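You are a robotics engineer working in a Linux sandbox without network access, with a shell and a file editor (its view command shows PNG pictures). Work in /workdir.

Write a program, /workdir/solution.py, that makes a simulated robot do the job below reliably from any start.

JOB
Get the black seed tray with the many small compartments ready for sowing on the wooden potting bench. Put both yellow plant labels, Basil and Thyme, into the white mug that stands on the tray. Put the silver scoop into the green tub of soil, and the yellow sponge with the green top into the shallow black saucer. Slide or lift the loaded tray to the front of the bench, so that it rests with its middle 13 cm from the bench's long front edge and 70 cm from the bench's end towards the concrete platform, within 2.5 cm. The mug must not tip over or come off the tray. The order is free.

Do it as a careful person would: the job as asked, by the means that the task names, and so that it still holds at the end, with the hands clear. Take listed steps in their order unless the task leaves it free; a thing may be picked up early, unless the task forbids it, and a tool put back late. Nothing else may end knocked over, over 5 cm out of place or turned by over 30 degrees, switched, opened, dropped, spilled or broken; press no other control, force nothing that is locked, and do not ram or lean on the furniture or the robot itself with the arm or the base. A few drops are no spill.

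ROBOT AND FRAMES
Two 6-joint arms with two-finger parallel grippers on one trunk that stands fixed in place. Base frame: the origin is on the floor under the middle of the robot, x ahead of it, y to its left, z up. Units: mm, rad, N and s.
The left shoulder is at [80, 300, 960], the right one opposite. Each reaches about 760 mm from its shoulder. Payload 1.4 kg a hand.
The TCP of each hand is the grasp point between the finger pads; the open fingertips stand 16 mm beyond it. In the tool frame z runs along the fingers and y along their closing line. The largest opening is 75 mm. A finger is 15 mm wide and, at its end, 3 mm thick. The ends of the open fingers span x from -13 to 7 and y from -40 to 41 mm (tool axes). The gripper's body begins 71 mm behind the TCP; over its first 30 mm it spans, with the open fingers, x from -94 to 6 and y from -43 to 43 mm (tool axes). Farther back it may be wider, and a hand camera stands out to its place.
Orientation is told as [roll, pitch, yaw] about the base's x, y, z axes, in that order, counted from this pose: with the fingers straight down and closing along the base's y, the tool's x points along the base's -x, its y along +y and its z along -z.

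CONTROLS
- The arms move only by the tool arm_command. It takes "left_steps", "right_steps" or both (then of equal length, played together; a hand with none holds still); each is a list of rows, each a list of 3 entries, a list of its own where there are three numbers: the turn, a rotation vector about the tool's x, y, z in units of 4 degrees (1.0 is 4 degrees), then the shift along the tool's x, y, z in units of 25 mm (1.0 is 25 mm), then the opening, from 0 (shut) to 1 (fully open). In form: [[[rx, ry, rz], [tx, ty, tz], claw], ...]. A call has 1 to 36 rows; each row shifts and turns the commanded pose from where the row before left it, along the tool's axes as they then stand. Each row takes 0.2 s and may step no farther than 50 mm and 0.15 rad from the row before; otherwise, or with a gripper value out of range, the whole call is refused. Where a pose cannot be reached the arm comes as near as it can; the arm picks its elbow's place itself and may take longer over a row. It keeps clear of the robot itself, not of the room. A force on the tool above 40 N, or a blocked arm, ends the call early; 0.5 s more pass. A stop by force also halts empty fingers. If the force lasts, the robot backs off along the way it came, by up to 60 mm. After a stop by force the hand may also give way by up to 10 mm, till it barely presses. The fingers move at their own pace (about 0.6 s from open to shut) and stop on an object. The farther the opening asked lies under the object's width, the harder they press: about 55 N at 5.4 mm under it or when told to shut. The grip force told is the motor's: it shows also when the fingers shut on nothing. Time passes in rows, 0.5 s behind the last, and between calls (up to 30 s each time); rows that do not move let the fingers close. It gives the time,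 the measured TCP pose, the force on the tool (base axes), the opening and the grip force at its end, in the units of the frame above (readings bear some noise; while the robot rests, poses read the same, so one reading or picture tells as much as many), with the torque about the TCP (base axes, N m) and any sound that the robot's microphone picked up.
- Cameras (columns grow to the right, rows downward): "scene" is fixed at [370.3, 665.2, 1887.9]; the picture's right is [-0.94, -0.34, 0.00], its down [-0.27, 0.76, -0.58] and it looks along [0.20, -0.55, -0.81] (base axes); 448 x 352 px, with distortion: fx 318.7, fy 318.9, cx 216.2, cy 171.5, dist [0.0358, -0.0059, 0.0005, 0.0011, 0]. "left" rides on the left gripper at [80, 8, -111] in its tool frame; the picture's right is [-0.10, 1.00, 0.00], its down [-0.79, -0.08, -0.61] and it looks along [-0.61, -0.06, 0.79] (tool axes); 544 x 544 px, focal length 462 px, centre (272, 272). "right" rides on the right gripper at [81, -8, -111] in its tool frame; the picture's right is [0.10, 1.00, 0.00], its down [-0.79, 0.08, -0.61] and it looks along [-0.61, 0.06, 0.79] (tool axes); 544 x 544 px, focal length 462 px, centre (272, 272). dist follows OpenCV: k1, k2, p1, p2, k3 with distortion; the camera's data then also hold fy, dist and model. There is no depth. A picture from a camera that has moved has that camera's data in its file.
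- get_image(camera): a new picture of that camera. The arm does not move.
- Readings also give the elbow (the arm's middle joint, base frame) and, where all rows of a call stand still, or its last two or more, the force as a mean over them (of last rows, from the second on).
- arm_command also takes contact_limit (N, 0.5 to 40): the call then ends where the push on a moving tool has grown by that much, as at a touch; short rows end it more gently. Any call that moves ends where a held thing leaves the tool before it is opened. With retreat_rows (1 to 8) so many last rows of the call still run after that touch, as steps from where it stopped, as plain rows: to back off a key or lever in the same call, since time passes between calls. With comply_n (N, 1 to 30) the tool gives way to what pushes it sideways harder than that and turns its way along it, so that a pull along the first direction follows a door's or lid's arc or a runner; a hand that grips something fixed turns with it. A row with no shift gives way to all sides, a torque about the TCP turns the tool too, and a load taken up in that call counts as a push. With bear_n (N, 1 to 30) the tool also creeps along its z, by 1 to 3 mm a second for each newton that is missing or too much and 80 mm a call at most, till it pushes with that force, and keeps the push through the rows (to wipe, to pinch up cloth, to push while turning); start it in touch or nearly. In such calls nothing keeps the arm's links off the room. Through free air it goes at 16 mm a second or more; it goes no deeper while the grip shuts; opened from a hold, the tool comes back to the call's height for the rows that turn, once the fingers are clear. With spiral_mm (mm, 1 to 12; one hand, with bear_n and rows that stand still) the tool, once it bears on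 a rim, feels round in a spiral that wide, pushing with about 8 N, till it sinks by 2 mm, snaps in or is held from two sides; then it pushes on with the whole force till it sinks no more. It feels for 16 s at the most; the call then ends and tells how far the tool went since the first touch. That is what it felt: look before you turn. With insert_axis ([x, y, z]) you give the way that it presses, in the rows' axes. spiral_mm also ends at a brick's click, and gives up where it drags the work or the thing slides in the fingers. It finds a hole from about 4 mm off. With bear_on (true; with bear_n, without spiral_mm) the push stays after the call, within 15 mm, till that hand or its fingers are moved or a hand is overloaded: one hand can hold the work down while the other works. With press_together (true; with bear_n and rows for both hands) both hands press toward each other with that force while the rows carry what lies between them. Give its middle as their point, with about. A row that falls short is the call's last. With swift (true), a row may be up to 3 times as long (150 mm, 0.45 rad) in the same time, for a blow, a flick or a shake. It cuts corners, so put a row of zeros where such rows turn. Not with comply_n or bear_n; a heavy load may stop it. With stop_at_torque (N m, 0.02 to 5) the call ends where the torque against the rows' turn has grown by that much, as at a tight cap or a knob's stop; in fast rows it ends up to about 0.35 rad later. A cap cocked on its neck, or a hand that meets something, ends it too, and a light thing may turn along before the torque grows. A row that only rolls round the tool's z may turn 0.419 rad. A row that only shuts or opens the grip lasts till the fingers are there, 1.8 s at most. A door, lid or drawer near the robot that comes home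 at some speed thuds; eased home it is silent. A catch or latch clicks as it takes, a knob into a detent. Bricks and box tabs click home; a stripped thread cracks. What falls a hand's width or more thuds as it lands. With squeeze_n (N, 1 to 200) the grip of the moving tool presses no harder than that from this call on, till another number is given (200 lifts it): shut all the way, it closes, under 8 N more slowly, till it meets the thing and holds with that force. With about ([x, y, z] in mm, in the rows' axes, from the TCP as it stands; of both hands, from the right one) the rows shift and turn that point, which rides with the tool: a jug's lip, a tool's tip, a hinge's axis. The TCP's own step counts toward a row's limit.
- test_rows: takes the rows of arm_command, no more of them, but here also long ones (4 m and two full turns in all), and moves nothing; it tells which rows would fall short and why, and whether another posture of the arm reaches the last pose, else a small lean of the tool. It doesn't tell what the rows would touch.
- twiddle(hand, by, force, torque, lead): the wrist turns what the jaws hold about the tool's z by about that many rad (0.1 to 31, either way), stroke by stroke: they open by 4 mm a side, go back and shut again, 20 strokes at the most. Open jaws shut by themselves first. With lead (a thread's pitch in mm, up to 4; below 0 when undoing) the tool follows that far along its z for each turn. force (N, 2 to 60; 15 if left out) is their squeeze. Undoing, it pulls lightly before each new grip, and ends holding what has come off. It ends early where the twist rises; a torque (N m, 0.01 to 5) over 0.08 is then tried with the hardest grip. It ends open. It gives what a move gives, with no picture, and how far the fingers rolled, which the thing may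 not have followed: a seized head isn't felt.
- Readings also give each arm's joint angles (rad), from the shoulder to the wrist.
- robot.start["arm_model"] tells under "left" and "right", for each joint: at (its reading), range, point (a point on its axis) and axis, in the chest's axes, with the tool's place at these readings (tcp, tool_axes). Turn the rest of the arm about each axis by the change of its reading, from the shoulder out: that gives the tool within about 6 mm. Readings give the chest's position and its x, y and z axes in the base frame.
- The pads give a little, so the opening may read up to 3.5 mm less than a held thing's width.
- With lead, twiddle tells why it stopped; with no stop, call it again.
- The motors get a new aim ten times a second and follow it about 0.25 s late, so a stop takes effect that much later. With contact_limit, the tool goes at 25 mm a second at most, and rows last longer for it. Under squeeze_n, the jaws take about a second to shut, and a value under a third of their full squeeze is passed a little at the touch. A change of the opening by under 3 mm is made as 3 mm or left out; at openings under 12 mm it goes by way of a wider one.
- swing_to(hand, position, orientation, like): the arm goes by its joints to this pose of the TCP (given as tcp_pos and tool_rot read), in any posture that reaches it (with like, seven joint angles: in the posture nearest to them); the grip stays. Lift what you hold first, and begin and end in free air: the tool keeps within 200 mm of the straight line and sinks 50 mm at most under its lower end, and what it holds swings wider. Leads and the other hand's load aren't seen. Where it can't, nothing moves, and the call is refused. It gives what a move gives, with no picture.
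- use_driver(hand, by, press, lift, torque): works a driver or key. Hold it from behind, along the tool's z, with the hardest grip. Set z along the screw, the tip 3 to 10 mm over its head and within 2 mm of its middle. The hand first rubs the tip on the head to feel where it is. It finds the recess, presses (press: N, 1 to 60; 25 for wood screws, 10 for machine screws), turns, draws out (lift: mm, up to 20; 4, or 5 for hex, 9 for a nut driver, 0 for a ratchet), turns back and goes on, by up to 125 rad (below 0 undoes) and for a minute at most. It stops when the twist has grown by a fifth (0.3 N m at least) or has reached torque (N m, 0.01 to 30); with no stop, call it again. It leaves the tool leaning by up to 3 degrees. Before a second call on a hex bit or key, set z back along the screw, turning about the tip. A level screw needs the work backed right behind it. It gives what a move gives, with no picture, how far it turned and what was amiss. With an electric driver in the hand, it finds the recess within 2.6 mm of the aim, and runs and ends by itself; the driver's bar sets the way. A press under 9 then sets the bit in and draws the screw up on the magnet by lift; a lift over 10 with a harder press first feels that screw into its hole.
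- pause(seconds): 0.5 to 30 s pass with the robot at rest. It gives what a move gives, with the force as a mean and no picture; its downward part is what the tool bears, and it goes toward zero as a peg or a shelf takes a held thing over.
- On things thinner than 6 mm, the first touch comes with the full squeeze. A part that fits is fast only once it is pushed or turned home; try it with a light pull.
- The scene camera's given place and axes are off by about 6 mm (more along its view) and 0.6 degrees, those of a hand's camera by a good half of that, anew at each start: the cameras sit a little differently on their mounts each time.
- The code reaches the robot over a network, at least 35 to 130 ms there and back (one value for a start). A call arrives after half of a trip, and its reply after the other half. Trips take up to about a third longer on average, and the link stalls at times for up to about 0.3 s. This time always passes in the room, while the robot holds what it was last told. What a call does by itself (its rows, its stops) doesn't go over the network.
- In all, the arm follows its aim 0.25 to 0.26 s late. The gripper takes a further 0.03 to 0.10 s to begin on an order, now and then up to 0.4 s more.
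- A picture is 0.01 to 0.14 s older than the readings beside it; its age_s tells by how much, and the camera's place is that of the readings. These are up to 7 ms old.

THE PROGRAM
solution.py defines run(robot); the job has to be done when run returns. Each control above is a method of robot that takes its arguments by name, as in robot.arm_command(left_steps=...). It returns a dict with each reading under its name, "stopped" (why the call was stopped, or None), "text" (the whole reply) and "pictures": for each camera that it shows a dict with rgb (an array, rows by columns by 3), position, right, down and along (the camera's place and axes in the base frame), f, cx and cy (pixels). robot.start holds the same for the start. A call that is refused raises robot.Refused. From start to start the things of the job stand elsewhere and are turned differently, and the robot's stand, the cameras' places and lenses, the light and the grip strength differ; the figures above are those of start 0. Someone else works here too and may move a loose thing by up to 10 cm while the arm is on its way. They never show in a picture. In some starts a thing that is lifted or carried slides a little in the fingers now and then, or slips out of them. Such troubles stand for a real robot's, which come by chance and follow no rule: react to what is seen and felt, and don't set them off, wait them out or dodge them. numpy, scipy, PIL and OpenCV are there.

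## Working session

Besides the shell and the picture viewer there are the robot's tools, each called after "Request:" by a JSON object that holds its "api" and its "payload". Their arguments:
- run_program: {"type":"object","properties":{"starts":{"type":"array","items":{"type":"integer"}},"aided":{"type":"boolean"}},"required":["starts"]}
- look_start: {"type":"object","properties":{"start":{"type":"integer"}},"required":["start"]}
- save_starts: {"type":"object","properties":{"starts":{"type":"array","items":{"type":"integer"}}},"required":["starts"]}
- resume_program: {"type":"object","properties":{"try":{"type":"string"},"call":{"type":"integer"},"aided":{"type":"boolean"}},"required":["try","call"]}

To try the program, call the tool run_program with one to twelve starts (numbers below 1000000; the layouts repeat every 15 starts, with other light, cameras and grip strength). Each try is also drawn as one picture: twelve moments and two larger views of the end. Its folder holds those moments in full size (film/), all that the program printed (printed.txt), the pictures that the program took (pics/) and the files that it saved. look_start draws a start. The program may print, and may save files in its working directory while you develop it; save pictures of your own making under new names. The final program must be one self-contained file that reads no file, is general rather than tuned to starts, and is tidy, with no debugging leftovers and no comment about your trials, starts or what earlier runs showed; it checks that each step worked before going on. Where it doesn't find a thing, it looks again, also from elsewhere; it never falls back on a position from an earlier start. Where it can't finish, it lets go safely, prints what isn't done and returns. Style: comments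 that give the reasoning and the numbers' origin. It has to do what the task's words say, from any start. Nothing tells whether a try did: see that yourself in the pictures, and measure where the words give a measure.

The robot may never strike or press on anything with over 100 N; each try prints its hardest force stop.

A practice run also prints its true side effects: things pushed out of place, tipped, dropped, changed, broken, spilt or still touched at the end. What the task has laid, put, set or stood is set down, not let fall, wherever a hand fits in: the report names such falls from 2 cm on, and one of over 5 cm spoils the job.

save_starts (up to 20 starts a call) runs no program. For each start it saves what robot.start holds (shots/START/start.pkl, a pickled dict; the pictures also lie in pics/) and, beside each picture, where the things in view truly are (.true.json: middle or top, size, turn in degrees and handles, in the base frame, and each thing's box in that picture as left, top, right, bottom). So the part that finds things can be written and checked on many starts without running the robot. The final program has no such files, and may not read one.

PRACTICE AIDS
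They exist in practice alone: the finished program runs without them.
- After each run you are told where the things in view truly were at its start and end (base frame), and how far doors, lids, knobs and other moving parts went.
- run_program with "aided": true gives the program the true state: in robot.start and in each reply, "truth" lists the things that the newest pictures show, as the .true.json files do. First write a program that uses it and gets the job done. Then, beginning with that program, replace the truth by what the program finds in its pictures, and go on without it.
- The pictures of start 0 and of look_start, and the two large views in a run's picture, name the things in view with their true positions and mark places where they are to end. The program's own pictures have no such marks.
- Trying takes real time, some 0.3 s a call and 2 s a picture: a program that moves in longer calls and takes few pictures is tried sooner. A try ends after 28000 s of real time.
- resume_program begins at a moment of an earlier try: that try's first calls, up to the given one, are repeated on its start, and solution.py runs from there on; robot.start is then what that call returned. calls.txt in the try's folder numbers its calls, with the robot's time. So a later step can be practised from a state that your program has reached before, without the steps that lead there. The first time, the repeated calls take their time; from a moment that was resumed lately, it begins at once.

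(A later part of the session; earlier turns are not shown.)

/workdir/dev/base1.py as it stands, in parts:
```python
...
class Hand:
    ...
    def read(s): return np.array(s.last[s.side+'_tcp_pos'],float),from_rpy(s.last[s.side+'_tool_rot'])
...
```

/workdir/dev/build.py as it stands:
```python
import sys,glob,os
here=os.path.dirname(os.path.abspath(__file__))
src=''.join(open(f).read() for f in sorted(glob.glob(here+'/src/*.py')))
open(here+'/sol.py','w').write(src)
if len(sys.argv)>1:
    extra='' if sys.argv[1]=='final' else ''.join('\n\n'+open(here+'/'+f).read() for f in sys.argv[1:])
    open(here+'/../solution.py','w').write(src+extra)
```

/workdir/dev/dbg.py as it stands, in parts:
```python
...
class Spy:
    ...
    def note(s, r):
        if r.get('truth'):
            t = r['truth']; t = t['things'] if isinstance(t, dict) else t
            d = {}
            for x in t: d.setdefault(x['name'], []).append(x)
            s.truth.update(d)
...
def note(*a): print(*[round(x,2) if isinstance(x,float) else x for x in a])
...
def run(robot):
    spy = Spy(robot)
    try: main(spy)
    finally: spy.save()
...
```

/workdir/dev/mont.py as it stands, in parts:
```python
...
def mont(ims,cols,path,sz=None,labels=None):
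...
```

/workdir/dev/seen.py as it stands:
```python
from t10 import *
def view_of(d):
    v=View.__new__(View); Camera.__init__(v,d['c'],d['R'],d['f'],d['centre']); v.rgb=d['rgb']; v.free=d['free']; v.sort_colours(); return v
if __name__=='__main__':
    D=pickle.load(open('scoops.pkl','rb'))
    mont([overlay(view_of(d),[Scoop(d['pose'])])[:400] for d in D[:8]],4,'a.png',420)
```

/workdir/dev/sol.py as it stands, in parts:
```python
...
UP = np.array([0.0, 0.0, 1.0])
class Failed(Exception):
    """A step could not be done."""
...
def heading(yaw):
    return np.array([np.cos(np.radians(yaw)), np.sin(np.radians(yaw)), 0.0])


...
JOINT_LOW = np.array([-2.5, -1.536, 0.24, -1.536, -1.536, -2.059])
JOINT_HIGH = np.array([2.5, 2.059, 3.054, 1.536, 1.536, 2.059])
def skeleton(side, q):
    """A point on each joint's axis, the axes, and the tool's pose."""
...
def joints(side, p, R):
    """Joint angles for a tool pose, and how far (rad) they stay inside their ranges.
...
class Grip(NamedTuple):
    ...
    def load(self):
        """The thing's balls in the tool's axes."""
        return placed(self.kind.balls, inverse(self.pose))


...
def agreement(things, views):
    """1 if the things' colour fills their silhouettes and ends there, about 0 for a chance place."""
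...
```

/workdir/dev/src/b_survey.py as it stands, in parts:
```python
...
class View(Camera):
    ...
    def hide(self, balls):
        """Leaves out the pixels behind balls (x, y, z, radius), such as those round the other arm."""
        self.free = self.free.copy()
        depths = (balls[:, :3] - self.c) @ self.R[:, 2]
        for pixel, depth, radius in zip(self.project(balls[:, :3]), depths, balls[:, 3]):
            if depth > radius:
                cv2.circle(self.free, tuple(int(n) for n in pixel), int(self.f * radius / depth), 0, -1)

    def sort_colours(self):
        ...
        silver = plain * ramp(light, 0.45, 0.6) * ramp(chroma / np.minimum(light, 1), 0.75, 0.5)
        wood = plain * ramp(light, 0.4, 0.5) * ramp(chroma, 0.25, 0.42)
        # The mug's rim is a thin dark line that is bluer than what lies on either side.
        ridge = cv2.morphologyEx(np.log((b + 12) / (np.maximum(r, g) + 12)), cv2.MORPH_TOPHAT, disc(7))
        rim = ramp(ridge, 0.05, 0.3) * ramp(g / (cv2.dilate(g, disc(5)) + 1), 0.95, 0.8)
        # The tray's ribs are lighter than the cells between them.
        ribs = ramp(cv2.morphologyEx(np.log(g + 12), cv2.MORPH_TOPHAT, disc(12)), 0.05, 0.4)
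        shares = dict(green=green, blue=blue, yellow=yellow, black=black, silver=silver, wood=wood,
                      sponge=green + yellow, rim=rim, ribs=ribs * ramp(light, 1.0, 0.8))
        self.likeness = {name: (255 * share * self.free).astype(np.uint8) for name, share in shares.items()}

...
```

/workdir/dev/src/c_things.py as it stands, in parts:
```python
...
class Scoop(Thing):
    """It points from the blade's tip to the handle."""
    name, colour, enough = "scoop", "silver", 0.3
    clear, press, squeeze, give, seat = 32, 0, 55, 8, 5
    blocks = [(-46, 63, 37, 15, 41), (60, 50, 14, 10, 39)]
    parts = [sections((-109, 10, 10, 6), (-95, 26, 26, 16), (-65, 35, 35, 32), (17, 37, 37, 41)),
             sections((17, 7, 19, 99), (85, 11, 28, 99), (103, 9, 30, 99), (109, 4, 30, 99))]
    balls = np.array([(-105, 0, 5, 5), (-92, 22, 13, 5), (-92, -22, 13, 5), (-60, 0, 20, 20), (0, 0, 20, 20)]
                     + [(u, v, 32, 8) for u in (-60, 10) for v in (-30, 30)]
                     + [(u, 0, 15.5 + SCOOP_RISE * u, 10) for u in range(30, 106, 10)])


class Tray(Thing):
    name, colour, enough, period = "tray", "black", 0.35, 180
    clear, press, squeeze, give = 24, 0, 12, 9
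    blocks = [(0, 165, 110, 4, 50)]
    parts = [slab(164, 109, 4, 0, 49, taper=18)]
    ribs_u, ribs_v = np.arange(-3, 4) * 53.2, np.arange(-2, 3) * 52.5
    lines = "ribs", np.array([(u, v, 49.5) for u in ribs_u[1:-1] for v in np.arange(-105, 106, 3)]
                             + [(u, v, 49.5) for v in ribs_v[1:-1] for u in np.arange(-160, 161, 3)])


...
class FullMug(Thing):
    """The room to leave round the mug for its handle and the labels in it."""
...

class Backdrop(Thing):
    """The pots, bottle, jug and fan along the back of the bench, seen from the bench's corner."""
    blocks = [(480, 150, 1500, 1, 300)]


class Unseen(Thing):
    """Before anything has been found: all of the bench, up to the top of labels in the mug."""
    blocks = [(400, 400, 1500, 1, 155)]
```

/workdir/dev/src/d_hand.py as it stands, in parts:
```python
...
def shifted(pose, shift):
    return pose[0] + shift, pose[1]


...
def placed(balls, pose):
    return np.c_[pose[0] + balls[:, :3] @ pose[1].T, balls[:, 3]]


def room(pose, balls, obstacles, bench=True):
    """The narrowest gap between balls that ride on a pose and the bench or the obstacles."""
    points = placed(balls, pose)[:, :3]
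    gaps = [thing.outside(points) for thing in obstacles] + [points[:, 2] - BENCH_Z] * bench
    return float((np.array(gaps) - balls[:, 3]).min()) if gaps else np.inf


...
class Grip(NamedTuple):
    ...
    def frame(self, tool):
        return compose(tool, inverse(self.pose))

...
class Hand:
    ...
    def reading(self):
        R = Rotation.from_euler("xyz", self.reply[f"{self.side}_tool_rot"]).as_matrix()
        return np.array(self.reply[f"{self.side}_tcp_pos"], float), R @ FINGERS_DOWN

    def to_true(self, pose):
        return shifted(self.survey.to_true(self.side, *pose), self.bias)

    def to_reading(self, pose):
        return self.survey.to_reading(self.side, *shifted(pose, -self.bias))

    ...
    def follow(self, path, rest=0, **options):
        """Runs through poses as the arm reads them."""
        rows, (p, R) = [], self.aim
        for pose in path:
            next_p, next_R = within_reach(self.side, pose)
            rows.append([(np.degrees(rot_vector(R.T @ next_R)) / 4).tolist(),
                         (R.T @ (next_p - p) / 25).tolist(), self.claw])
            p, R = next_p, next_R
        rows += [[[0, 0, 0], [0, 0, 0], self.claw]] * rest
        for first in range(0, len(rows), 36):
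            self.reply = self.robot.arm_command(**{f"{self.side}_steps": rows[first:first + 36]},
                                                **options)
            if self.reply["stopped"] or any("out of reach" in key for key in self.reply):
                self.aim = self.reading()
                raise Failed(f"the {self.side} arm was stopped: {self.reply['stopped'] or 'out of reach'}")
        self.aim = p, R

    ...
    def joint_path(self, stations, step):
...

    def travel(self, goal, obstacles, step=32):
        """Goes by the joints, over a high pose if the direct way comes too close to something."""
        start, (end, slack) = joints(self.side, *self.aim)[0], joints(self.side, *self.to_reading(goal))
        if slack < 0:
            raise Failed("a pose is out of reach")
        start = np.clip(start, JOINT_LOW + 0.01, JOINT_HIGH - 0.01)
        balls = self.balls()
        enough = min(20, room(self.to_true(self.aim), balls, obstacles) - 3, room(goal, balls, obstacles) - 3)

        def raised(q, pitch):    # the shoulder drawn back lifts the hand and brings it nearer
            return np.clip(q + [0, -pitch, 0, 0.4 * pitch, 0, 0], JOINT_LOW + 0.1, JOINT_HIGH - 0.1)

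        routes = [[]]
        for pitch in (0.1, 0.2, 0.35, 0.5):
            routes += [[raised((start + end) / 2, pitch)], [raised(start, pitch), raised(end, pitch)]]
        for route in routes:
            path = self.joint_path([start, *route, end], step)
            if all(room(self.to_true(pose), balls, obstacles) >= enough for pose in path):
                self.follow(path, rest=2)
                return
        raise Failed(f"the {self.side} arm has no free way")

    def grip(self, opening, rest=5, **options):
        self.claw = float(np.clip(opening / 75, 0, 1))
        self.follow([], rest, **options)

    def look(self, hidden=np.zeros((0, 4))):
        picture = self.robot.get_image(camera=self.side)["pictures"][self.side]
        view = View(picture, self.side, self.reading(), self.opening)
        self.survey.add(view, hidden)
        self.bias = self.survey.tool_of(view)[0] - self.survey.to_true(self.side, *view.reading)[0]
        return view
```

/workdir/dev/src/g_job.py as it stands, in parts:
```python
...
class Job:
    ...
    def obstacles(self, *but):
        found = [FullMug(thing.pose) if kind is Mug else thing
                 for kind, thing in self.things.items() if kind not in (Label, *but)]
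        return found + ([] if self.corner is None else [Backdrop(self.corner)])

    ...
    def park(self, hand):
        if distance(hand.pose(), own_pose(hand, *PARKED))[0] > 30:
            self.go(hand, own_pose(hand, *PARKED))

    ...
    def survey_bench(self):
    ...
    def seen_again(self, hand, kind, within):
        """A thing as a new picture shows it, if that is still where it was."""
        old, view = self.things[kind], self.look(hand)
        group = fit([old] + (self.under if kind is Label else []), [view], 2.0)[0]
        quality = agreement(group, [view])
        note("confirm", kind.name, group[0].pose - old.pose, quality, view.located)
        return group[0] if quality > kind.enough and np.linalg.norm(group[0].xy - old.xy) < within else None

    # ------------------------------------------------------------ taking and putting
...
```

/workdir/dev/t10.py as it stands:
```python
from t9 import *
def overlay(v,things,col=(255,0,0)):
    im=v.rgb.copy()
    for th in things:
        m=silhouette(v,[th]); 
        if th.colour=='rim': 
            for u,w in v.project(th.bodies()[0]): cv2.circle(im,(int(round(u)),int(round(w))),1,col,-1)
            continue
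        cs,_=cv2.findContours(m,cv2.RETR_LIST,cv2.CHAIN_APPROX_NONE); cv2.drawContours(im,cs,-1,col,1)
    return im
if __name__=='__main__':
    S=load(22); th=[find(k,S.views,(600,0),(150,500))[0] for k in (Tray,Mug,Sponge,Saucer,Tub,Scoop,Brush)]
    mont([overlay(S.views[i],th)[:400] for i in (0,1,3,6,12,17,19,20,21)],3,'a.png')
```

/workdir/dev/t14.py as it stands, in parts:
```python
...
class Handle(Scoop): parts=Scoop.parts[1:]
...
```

View /workdir/runs/012_start17/film.png

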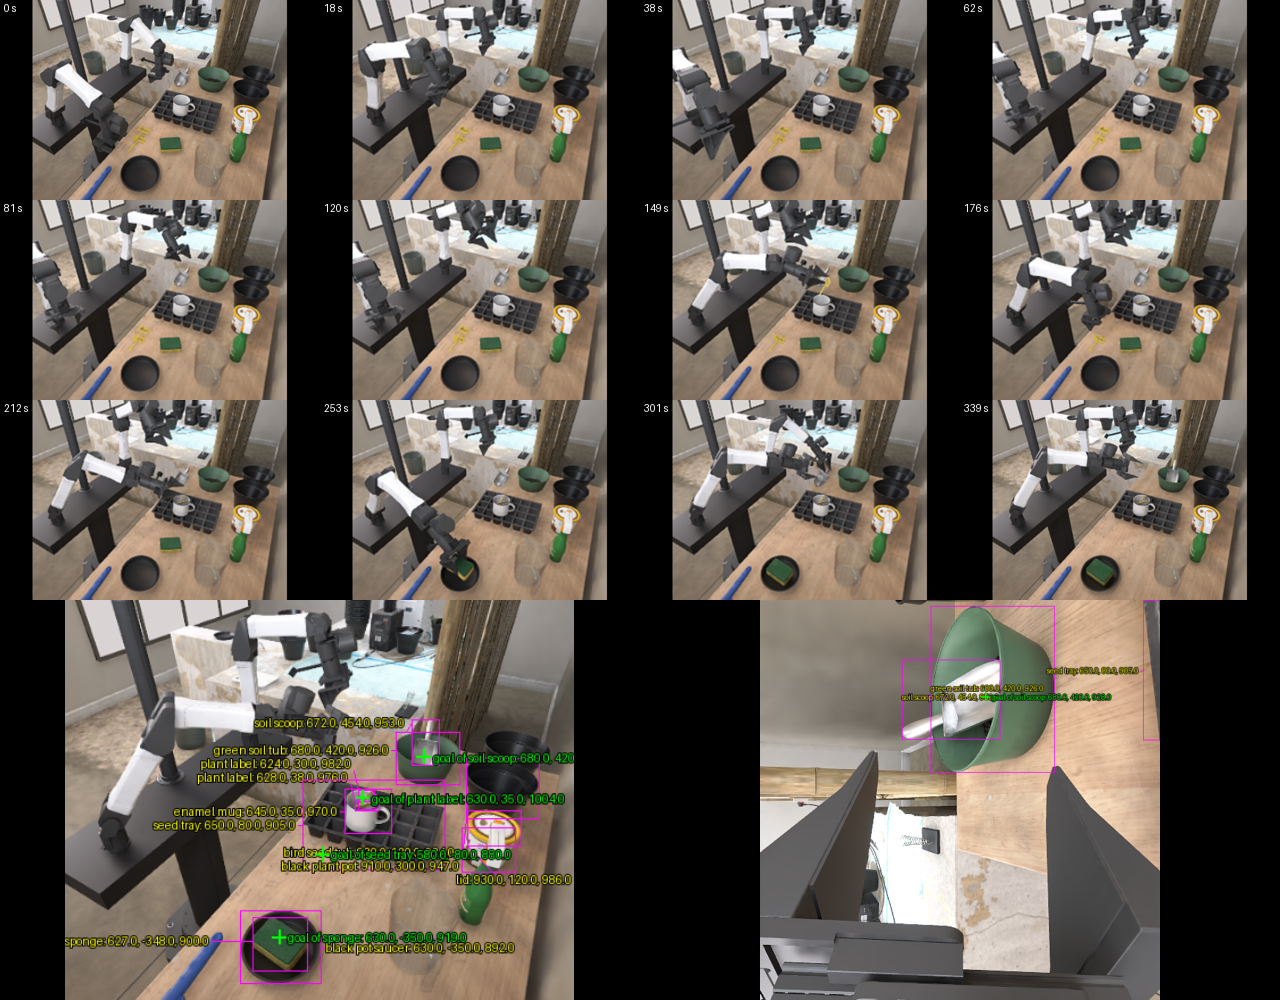

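```bash
cd /workdir/dev; cp -r src src_v1
python3 - <<'EOF'
import re
def sub(f,a,b,cnt=1):
    s=open(f).read(); assert a in s,(f,a); open(f,'w').write(s.replace(a,b,cnt))
sub('src/b_survey.py','''sponge=green + yellow, rim=rim,''','''sponge=green + yellow, metal=np.minimum(silver + black, 1), rim=rim,
                     ''')
sub('src/c_things.py','''"scoop", "silver", 0.3
    clear, press, squeeze, give, seat = 32, 0, 55, 8, 5''','''"scoop", "silver", 0.3
    clear, press, squeeze, give, seat = 32, 0, 55, 8, 10''')
sub('src/c_things.py','''class Tray(Thing):''','''class Handle(Thing):
    """From close by, the scoop's blade mirrors the wood, and only its handle can be made out."""
    colour, enough, parts = "metal", 0.2, Scoop.parts[1:]
    blade = np.array([(u, v, 22, 22) for u in (-100, -70, -40, -20, 0) for v in (-25, 0, 25)])


class Tray(Thing):''')
sub('src/c_things.py','''class Backdrop(Thing):''','''class FullTub(Thing):
    """The room to leave round the tub for the scoop's handle."""
    blocks = [(0, 135, 135, 135, 145)]


class Backdrop(Thing):''')
s=open('src/c_things.py').read(); s=s[:s.index('\n\nclass Unseen')]; open('src/c_things.py','w').write(s)

# travel
s=open('src/d_hand.py').read()
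a=s.index('    def travel('); b=s.index('    def grip(')
s=s[:a]+'''    def travel(self, goal, obstacles, step=32):
        """Goes by the joints, over high poses if the direct way comes too close to something."""
        start, (end, slack) = joints(self.side, *self.aim)[0], joints(self.side, *self.to_reading(goal))
        if slack < 0:
            raise Failed("a pose is out of reach")
        start, balls = np.clip(start, JOINT_LOW + 0.01, JOINT_HIGH - 0.01), self.balls()
        enough = min(23, room(self.to_true(self.aim), balls, obstacles), room(goal, balls, obstacles)) - 3

        def inside(q):
            return np.clip(q, JOINT_LOW + 0.1, JOINT_HIGH - 0.1)

        def raised(q, pitch):    # the shoulder drawn back lifts the hand and brings it nearer
            return inside(q + [0, -pitch, 0, 0.4 * pitch, 0, 0])

        def moved(q, up, back):
            way = up * UP - back * heading(np.degrees(q[0]))
            return inside(joints(self.side, *shifted(skeleton(self.side, q)[2], way))[0])

        routes = [[]]
        for pitch in (0.1, 0.2, 0.35, 0.5):
            routes += [[raised((start + end) / 2, pitch)], [raised(start, pitch), raised(end, pitch)]]
        ways = [(0, 0), (60, 0), (130, 0), (40, 70), (110, 110)]
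        routes += [[moved(start, *out), moved(end, *back)] for out, back in itertools.product(ways, ways)]
        best = -np.inf, None
        for route in routes:
            path = self.joint_path([start, *route, end], step)
            gap = min(room(self.to_true(pose), balls, obstacles) for pose in path)
            best = max(best, (gap, path), key=lambda item: item[0])
            if gap >= enough:
                break
        if best[0] < min(enough, 6):
            raise Failed(f"the {self.side} arm has no free way")
        self.follow(best[1], rest=2)

'''+s[b:]
s=s.replace('''            self.reply = self.robot.arm_command(**{f"{self.side}_steps": rows[first:first + 36]},
                                                **options)
''','''            try:
                self.reply = self.robot.arm_command(**{f"{self.side}_steps": rows[first:first + 36]}, **options)
            except self.robot.Refused as refusal:
                self.aim = self.reading()
                raise Failed(f"a move of the {self.side} arm was refused: {refusal}") from refusal
''')
open('src/d_hand.py','w').write(s)

g='src/g_job.py'
sub(g,'''        found = [FullMug(thing.pose) if kind is Mug else thing
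                 for kind, thing in self.things.items() if kind not in (Label, *but)]''',
'''        roomy = {Mug: FullMug, Tub: Tub if Scoop in self.things else FullTub}
        found = [roomy.get(kind, kind)(thing.pose)
                 for kind, thing in self.things.items() if kind not in (Label, *but)]''')
sub(g,'''        old, view = self.things[kind], self.look(hand)
''','''        old, view = self.things[kind], self.look(hand)
        if kind is Scoop:
            view.hide(placed(Handle.blade, old.frame()))
            note("confirm handle", agreement([Handle(old.pose)], [view]))
            return old if agreement([Handle(old.pose)], [view]) > Handle.enough else None
''')
EOF
cat > exp.py <<'EOF'
def main(robot):
    job = start(robot)
    for step in (job.put_label, job.put_label, job.put_sponge, job.put_scoop, job.slide_tray):
        try:
            step()
            for h in job.hands: job.park(h)
        except Failed as e: print('FAILED', e); return
    job.survey_bench()
    print('.' * 3000)
EOF
python3 build.py dbg.py exp.py; python3 -c "import sol"
```

```text
(no output)
```

Request:
{"api": "run_program", "payload": {"starts": [17,19,20], "aided": true}}

```text
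start 17: the program ran to its end; ended at 278 s after 131 calls; force stops 0; side effects: sponge is still touched; picture: runs/013_start17/film.png
truly, at the start (base frame, mm): plant label middle [509.0, -170.0, 883.0], turned -2.0 degrees; enamel mug middle [645.0, 35.0, 970.0], turned 0.0 degrees; plant label middle [520.0, -230.0, 881.0], turned 0.0 degrees; soil scoop middle [487.0, 408.0, 901.0], turned 93.0 degrees; green soil tub middle [680.0, 420.0, 926.0], turned -177.0 degrees; sponge middle [672.0, -164.0, 896.0]; black pot saucer middle [630.0, -350.0, 892.0], turned 0.0 degrees; seed tray middle [650.0, 80.0, 905.0], turned 6.0 degrees; potting bench top top [760.0, -130.0, 880.0], turned -90.0 degrees; hand brush middle [540.0, -550.0, 919.0], turned -88.0 degrees; right potting bench drawer middle [680.0, -452.0, 741.0], slid to -0.0 (shut 0.0, open 385.0); left potting bench drawer middle [680.0, 193.0, 741.0], slid to 0.0 (shut 0.0, open 385.0)
truly, at the end (base frame, mm): plant label middle [627.0, 32.0, 977.0], turned -102.0 degrees; enamel mug middle [645.0, 35.0, 970.0], turned 0.0 degrees; plant label middle [625.0, 37.0, 977.0], turned -106.0 degrees; soil scoop middle [487.0, 408.0, 901.0], turned 93.0 degrees; green soil tub middle [680.0, 420.0, 926.0], turned -177.0 degrees; sponge middle [634.0, -346.0, 931.0]; black pot saucer middle [630.0, -350.0, 892.0], turned 0.0 degrees; seed tray middle [650.0, 80.0, 905.0], turned 6.0 degrees; potting bench top top [760.0, -130.0, 880.0], turned -90.0 degrees; hand brush middle [540.0, -550.0, 919.0], turned -88.0 degrees; measuring jug middle [870.0, -230.0, 952.0], turned -60.0 degrees; small spray bottle middle [940.0, -50.0, 992.0], turned -80.0 degrees
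truly, parts that move: right potting bench drawer slides from 0 (shut) to 385 (open) mm: -0 at the start, -0 to -0 on the way, -0 at the end; left potting bench drawer slides from 0 (shut) to 385 (open) mm: 0 at the start, 0 to 0 on the way, 0 at the end; small spray bottle trigger turns from 0 (shut) to 20 (open) degrees: -0 at the start, -0 to -0 on the way, -0 at the end
109., -265.,    1.]), 0, [880.0, 882.0])] believed [  9.3   4.5 197.2]
inside t 162.7 true [ 629.    58.8 1048.7] read-aim [ 2.3  1.5 -6.2] [-0.4  0.6  0.2] roll 69.9 F [4.8, 3.2, 0.3] open 35.3 10.5 None []
  inside truth [(array([  9.,   6., 136.]), 68, [966.0, 1066.0]), (array([-109., -265.,    1.]), 0, [880.0, 882.0])] believed [  8.4   5.3 130.3]
  released truth [(array([-3., -1., 97.]), 53, [933.0, 1020.0]), (array([-109., -265.,    1.]), 0, [880.0, 882.0])] believed None
plan right label [35.  17.2 16.5] [-15.   0. -90.]
confirm label [ 0.   0.  -0.1] 0.98 True
touch t 205.5 true [ 508.  -193.5  894.9] read-aim [ 2.1  1.7 13.6] [ 0.  -0.6  0.3] roll -0.1 F [5.8, 0.4, 6.2] open 48.2 0.0 None []
down t 205.5 true [ 508.  -193.5  894.9] read-aim [ 2.1  1.7 13.6] [ 0.  -0.6  0.3] roll -0.1 F [5.8, 0.4, 6.2] open 48.2 0.0 None []
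confirm label [0. 0. 0.] 0.97 True
shut t 209.3 true [ 507.9 -192.   895.4] read-aim [ 2.4  1.6 13.4] [ 0.5 -1.1  0.5] roll 0.4 F [4.1, 1.7, 6.8] open 35.3 13.7 None []
hold 35.3 [ 0.   0.  -0.5] 0.95 0.96
hold 35.3 [ 0.   0.  -0.5] 0.75 0.75
confirm mug [-0.8 -0.5  0. ] 0.27 True
above t 224.2 true [ 613.6   45.9 1117. ] read-aim [-1.6 -1.3  1.1] [-0.1  0.3  0.3] roll 74.8 F [-4.3, -3.4, -0.2] open 35.3 14.0 None []
  above truth [(array([-3., -1., 97.]), 53, [933.0, 1020.0]), (array([ -5.,  -2., 204.]), 75, [1032.0, 1135.0])] believed [ -5.   -3.3 198.8]
inside t 230.3 true [ 615.1   47.1 1059.1] read-aim [ 0.6 -0.7  8.5] [ 0.4 -0.2  0.4] roll 75.1 F [0.0, -0.2, 1.6] open 35.3 14.1 None []
  inside truth [(array([-3., -1., 97.]), 53, [933.0, 1020.0]), (array([ -3.,  -1., 146.]), 75, [975.0, 1077.0])] believed [ -3.2  -2.2 141. ]
  released truth [(array([-2., -3., 97.]), 54, [932.0, 1022.0]), (array([-4.,  2., 97.]), 54, [933.0, 1020.0])] believed None
plan right sponge [ 0.  0. 21.] [-50.   0.  -0.]
confirm sponge [0.9 1.2 0.6] 0.76 True
touch t 264.0 true [ 674.1 -161.1  902.2] read-aim [ 2.1 -2.2  8.8] [ 0.  -0.2  0.1] roll 0.2 F [-1.6, -0.8, 1.2] open 74.9 0.0 None []
down t 264.0 true [ 674.1 -161.1  902.2] read-aim [ 2.1 -2.2  8.8] [ 0.  -0.2  0.1] roll 0.2 F [-1.6, -0.8, 1.2] open 74.9 0.0 None []
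confirm sponge [-0.8  1.2 -0.8] 0.82 True
shut t 268.2 true [ 676.6 -160.   901.7] read-aim [ 4.  -1.6  7.8] [ 0.1 -0.7  0. ] roll 0.0 F [0.8, -0.1, 2.4] open 51.8 5.0 None []
hold 46.8 [-5.5  1.5 -1. ] 0.11 0.89
hold 46.8 [0. 1. 0.] 0.9 0.91
confirm saucer [-14.   -4.2   0. ] 0.95 False
FAILED the saucer is not where it was

start 19: the program ran to its end; ended at 590 s after 263 calls; force stops 0; side effects: none; picture: runs/013_start19/film.png
truly, at the start (base frame, mm): plant label middle [510.0, -170.0, 881.0], turned 1.0 degrees; enamel mug middle [597.0, 30.0, 970.0], turned 0.0 degrees; plant label middle [494.0, -221.0, 883.0], turned -76.0 degrees; soil scoop middle [487.0, 435.0, 901.0], turned 83.0 degrees; green soil tub middle [650.0, 410.0, 926.0], turned 0.0 degrees; sponge middle [646.0, -126.0, 896.0]; black pot saucer middle [630.0, -350.0, 892.0], turned 0.0 degrees; seed tray middle [602.0, 75.0, 905.0], turned 6.0 degrees; potting bench top top [760.0, -130.0, 880.0], turned -90.0 degrees; hand brush middle [540.0, -550.0, 919.0], turned -88.0 degrees; right potting bench drawer middle [680.0, -452.0, 741.0], slid to -0.0 (shut 0.0, open 385.0); left potting bench drawer middle [680.0, 193.0, 741.0], slid to 0.0 (shut 0.0, open 385.0)
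truly, at the end (base frame, mm): plant label middle [576.0, 30.0, 978.0], turned -69.0 degrees; enamel mug middle [597.0, 30.0, 970.0], turned 0.0 degrees; plant label middle [581.0, 25.0, 976.0], turned -58.0 degrees; soil scoop middle [641.0, 440.0, 951.0], turned 100.0 degrees; green soil tub middle [650.0, 410.0, 926.0], turned 0.0 degrees; sponge middle [634.0, -351.0, 900.0]; black pot saucer middle [632.0, -350.0, 892.0], turned 0.0 degrees; seed tray middle [602.0, 75.0, 905.0], turned 6.0 degrees; potting bench top top [760.0, -130.0, 880.0], turned -90.0 degrees; hand brush middle [540.0, -550.0, 919.0], turned -88.0 degrees; lid middle [930.0, 120.0, 986.0], turned -90.0 degrees; small spray bottle trigger middle [935.0, -20.0, 1060.0], turned to -0.0 degrees (shut 0.0, open 20.0); bird seed tub middle [930.0, 120.0, 934.0], turned -90.0 degrees; black plant pot middle [910.0, 300.0, 947.0], turned 20.0 degrees
truly, parts that move: right potting bench drawer slides from 0 (shut) to 385 (open) mm: -0 at the start, -0 to -0 on the way, -0 at the end; left potting bench drawer slides from 0 (shut) to 385 (open) mm: 0 at the start, 0 to 0 on the way, 0 at the end; desk fan vanes turns from 0 (shut) to 180 (open) degrees: 0 at the start, 0 to 0 on the way, 0 at the end; desk fan speed dial turns from 0 (shut) to 120 (open) degrees: 0 at the start, 0 to 0 on the way, 0 at the end; small spray bottle trigger turns from 0 (shut) to 20 (open) degrees: -0 at the start, -0 to -0 on the way, -0 at the end
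3.5] [ 0.2 -0.3 -0.1] roll -39.9 F [0.9, 0.8, 1.3] open 21.3 51.0 None []
confirm tub [0.2 0.2 0. ] 0.85 True
above t 380.8 true [ 616.4  511.3 1088.7] read-aim [ -2.2  -0.6 -12.9] [-0.4  2.6 -0.1] roll -32.6 F [1.9, 0.9, 0.8] open 21.3 50.6 None []
  above truth [(array([-10.,  28., 171.]), 23, [987.0, 1115.0])] believed [-10.1  38.2 152.3]
inside t 390.3 true [616.6 511.5 994.7] read-aim [ -1.4  -0.6 -15.5] [-0.6  3.1 -0.2] roll -33.3 F [5.5, 1.3, 0.1] open 21.3 51.1 None []
  inside truth [(array([-8., 28., 77.]), 23, [893.0, 1021.0])] believed [-9.3 38.6 58.3]
  released truth [(array([-8., 30., 72.]), 22, [891.0, 1013.0])] believed None
plan left tray [ 21.  105.   49.5] [-40.   0.  -0.]
confirm tray [ 1.  -0.6  0.8] 0.64 True
touch t 421.9 true [606.8 188.2 936. ] read-aim [ 1.5 -3.6 10.3] [-0.3 -0.4 -0.1] roll -0.0 F [-0.1, -0.4, 1.4] open 32.3 0.1 None []
down t 424.2 true [604.4 189.1 924.2] read-aim [ 0.3 -2.5 -0.4] [-0.1  0.3 -0. ] roll 0.1 F [-1.8, 0.8, -0.7] open 32.3 0.0 None []
confirm tray [-3.6 -0.2 -2.2] 0.34 True
tray [598.3  82.6   7.2] 0.73
mug [580.2  37.1   0. ] 0.55
plan left tray [ 21.  105.   49.5] [-40.   0.  -0.]
confirm tray [-0.6 -0.9  0.1] 0.67 True
touch t 469.0 true [603.6 188.5 928.2] read-aim [-0.4 -1.8  5.9] [-0.  -0.4  0.3] roll 0.2 F [0.6, -1.0, 0.9] open 31.7 0.0 None []
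down t 469.0 true [603.6 188.5 928.2] read-aim [-0.4 -1.8  5.9] [-0.  -0.4  0.3] roll 0.2 F [0.6, -1.0, 0.9] open 31.7 0.0 None []
confirm tray [2.1 3.  2. ] 0.34 True
tray [598.2  83.6   6.6] 0.74
mug [580.1  37.1   0. ] 0.54
plan left tray [ 21.  105.   49.5] [-40.   0.  -0.]
confirm tray [ 0.  -3.5  0.9] 0.49 True
touch t 512.8 true [606.5 187.1 932.4] read-aim [ 0.4 -2.5  7.3] [-0.1 -0.3 -0.1] roll 0.1 F [0.3, -0.6, 1.5] open 31.5 0.2 None []
down t 514.0 true [605.5 187.3 928.3] read-aim [ 0.5 -2.1  5.6] [ 0.1 -0.1 -0.1] roll 0.3 F [1.3, -0.8, 1.3] open 31.5 0.1 None []
confirm tray [0.9 2.5 0.8] 0.28 True
tray [598.5  82.2   7.4] 0.69
mug [580.3  37.1   0. ] 0.54
plan left tray [ 21.  105.   49.5] [-40.   0.  -0.]
confirm tray [-0.4 -0.6  0.1] 0.63 True
touch t 558.3 true [605.5 187.7 932.6] read-aim [-0.1 -1.4  6.1] [ 0.  -0.6  0.3] roll 0.1 F [0.5, -0.3, 1.0] open 32.3 0.1 None []
down t 559.5 true [605.2 188.1 929.5] read-aim [-0.  -1.7  5.6] [ 0.1 -0.5  0.3] roll 0.1 F [0.1, -1.6, 1.3] open 32.3 0.0 None []
confirm tray [-2.7 -0.4 -1.9] 0.26 True
tray [598.   82.1   7.1] 0.72
mug [580.3  37.1   0. ] 0.54
FAILED the tray could not be gripped

start 20: the program ran to its end; ended at 636 s after 289 calls; force stops 0; side effects: none; picture: runs/013_start20/film.png
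truly, at the start (base frame, mm): plant label middle [510.0, -170.0, 883.0], turned 0.0 degrees; enamel mug middle [584.0, 56.0, 970.0], turned 0.0 degrees; plant label middle [503.0, -194.0, 881.0], turned 8.0 degrees; soil scoop middle [495.0, 390.0, 901.0], turned 90.0 degrees; green soil tub middle [657.0, 426.0, 926.0], turned 92.0 degrees; sponge middle [607.0, -197.0, 896.0]; black pot saucer middle [630.0, -350.0, 892.0], turned 0.0 degrees; seed tray middle [589.0, 101.0, 905.0], turned 6.0 degrees; potting bench top top [760.0, -130.0, 880.0], turned -90.0 degrees; hand brush middle [540.0, -550.0, 919.0], turned -88.0 degrees; left potting bench drawer middle [680.0, 193.0, 741.0], slid to 0.0 (shut 0.0, open 385.0); right potting bench drawer middle [680.0, -452.0, 741.0], slid to -0.0 (shut 0.0, open 385.0)
truly, at the end (base frame, mm): plant label middle [562.0, -132.0, 976.0], turned -38.0 degrees; enamel mug middle [579.0, -129.0, 970.0], turned 0.0 degrees; plant label middle [555.0, -124.0, 981.0], turned -44.0 degrees; soil scoop middle [649.0, 466.0, 954.0], turned 109.0 degrees; green soil tub middle [657.0, 426.0, 926.0], turned 92.0 degrees; sponge middle [633.0, -354.0, 900.0]; black pot saucer middle [631.0, -350.0, 892.0], turned 0.0 degrees; seed tray middle [584.0, -82.0, 905.0], turned 6.0 degrees; hand brush middle [540.0, -550.0, 919.0], turned -88.0 degrees
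truly, parts that move: left potting bench drawer slides from 0 (shut) to 385 (open) mm: 0 at the start, 0 to 0 on the way, 0 at the end; right potting bench drawer slides from 0 (shut) to 385 (open) mm: -0 at the start, -0 to -0 on the way, -0 at the end; desk fan speed dial turns from 0 (shut) to 120 (open) degrees: 0 at the start, 0 to 0 on the way, 0 at the end; desk fan vanes turns from 0 (shut) to 180 (open) degrees: 0 at the start, 0 to 0 on the way, 0 at the end; small spray bottle trigger turns from 0 (shut) to 20 (open) degrees: -0 at the start, -0 to -0 on the way, -0 at the end
...........................................................................................................................................................................................................................................................................................................................................................................................................................................................................................................................................................................................................................................................................................................................................................................................................................................................................................................................................................................................................................................................................................................................................................................................................................................................................................................................................................................................................................................................................................................................................................................................................................................................................................................................................................................................................................................................................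........................................................................................................................................................................................................................................................................................................................................................................................................................................................................................................................................................................................................................................................................................................................
```

```bash
cd /workdir/dev; cat > sv.py <<'EOF'
# usage: sv.py kind run... : overlays of seen_again views
from seen import *
import glob,sol
kind=sys.argv[1]; ims=[]; lab=[]
for r in sys.argv[2:]:
  for f in sorted(glob.glob(f'../runs/{r}*/seen.pkl')):
    for d in pickle.load(open(f,'rb')):
        if d['kind']==kind:
            v=view_of(d); K=getattr(sol,kind); im=overlay(v,[K(d['pose'])]); im[v.free==0]//=2; ims.append(im); lab.append(f.split('/')[2][9:]+(' ok' if d['ok'] else ' NO'))
mont(ims[:12],4,'a.png',400,labels=lab)
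EOF
python3 sv.py Saucer 013; cp a.png b.png; python3 sv.py Tray 013; grep -n -A30 "plan left tray\|plan right tray" ../runs/013_start20/printed.txt | cut -c1-200 | head -40
```

```text
64:plan left tray [-32.2 105.   49.5] [-40.   0.  -0.]
65-confirm tray [-1.6 -0.6 -0.4] 0.69 True
66-touch t 391.1 true [549.5 193.6 934.8] read-aim [-3.  -1.6  6.2] [-0.2 -0.5 -0.2] roll -0.2 F [-0.7, -0.5, 2.4] open 32.3 0.0 None []
67-down t 392.3 true [550.  193.7 929.9] read-aim [-1.4 -1.6  5.8] [-0.3 -0.6 -0.3] roll -0.2 F [-1.1, -0.5, 1.6] open 32.3 0.0 None []
68-confirm tray [3.8 2.1 2.1] 0.33 True
69-tray [590.8  91.    5.4] 0.67
70-mug [570.6  47.2   0. ] 0.54
71:plan left tray [-32.2 105.   49.5] [-40.   0.  -0.]
72-confirm tray [-2.2  0.5 -0.9] 0.65 True
73-touch t 439.8 true [547.5 193.3 931.8] read-aim [-1.2 -1.6  6. ] [-0.3 -0.5 -0.1] roll -0.1 F [-0.4, 0.4, 1.6] open 31.7 0.0 None []
74-down t 439.8 true [547.5 193.3 931.8] read-aim [-1.2 -1.6  6. ] [-0.3 -0.5 -0.1] roll -0.1 F [-0.4, 0.4, 1.6] open 31.7 0.0 None []
75-confirm tray [3.4 1.2 2.2] 0.21 True
76-tray [590.6  91.3 185.2] 0.68
77-mug [570.5  47.5   0. ] 0.56
78:plan left tray [  32.2 -105.    49.5] [-40.   0. 180.]
79-confirm tray [-1.9  0.4 -0.8] 0.67 True
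80-touch t 485.3 true [553.1 192.8 934.5] read-aim [-0.1 -1.1  6. ] [ 0.  -0.4 -0.2] roll -0.2 F [1.0, -0.3, 1.9] open 32.0 0.0 None []
81-down t 486.5 true [550.  193.3 928.7] read-aim [ 1.  -1.5  4.5] [-0.1 -0.5 -0.1] roll -0.1 F [0.8, 0.3, 1.4] open 32.0 0.0 None []
82-confirm tray [7.2 2.5 2.1] 0.35 True
83-shut t 491.0 true [550.1 193.9 929.5] read-aim [ 1.  -1.7  4.3] [-0.3 -0.4  0. ] roll -0.3 F [-0.5, -0.3, 0.9] open 10.6 20.0 None []
84-slid t 499.7 true [539.9   7.6 932.8] read-aim [ 4.7 -5.1 15.3] [-3.4 -2.2  0.9] roll -0.9 F [-5.5, 4.0, 1.1] open 10.2 17.8 None []
85-tray [583.6 -91.2 185.8] 0.67
86-mug [ 563.7 -136.7    0. ] 0.55
87-tray way [-5.1 -0.9  0. ]
88-corner [462.8 613.   -1. ] 0.033079904
89-tray [583.2 -90.8   5.6] 0.76
90-mug [ 564.  -136.3    0. ] 0.5
91-sponge [ 635.  -360.6  166.5] 0.81
92-saucer [ 624.9 -358.2    0. ] 0.65
93-tub [666.7 417.    0. ] 0.64
94-scoop [361.5 531.8 104.5] 0.34
95-brush [ 526.9 -565.5   89. ] 0.71
96-.....................................................................................................................................................................................................
```

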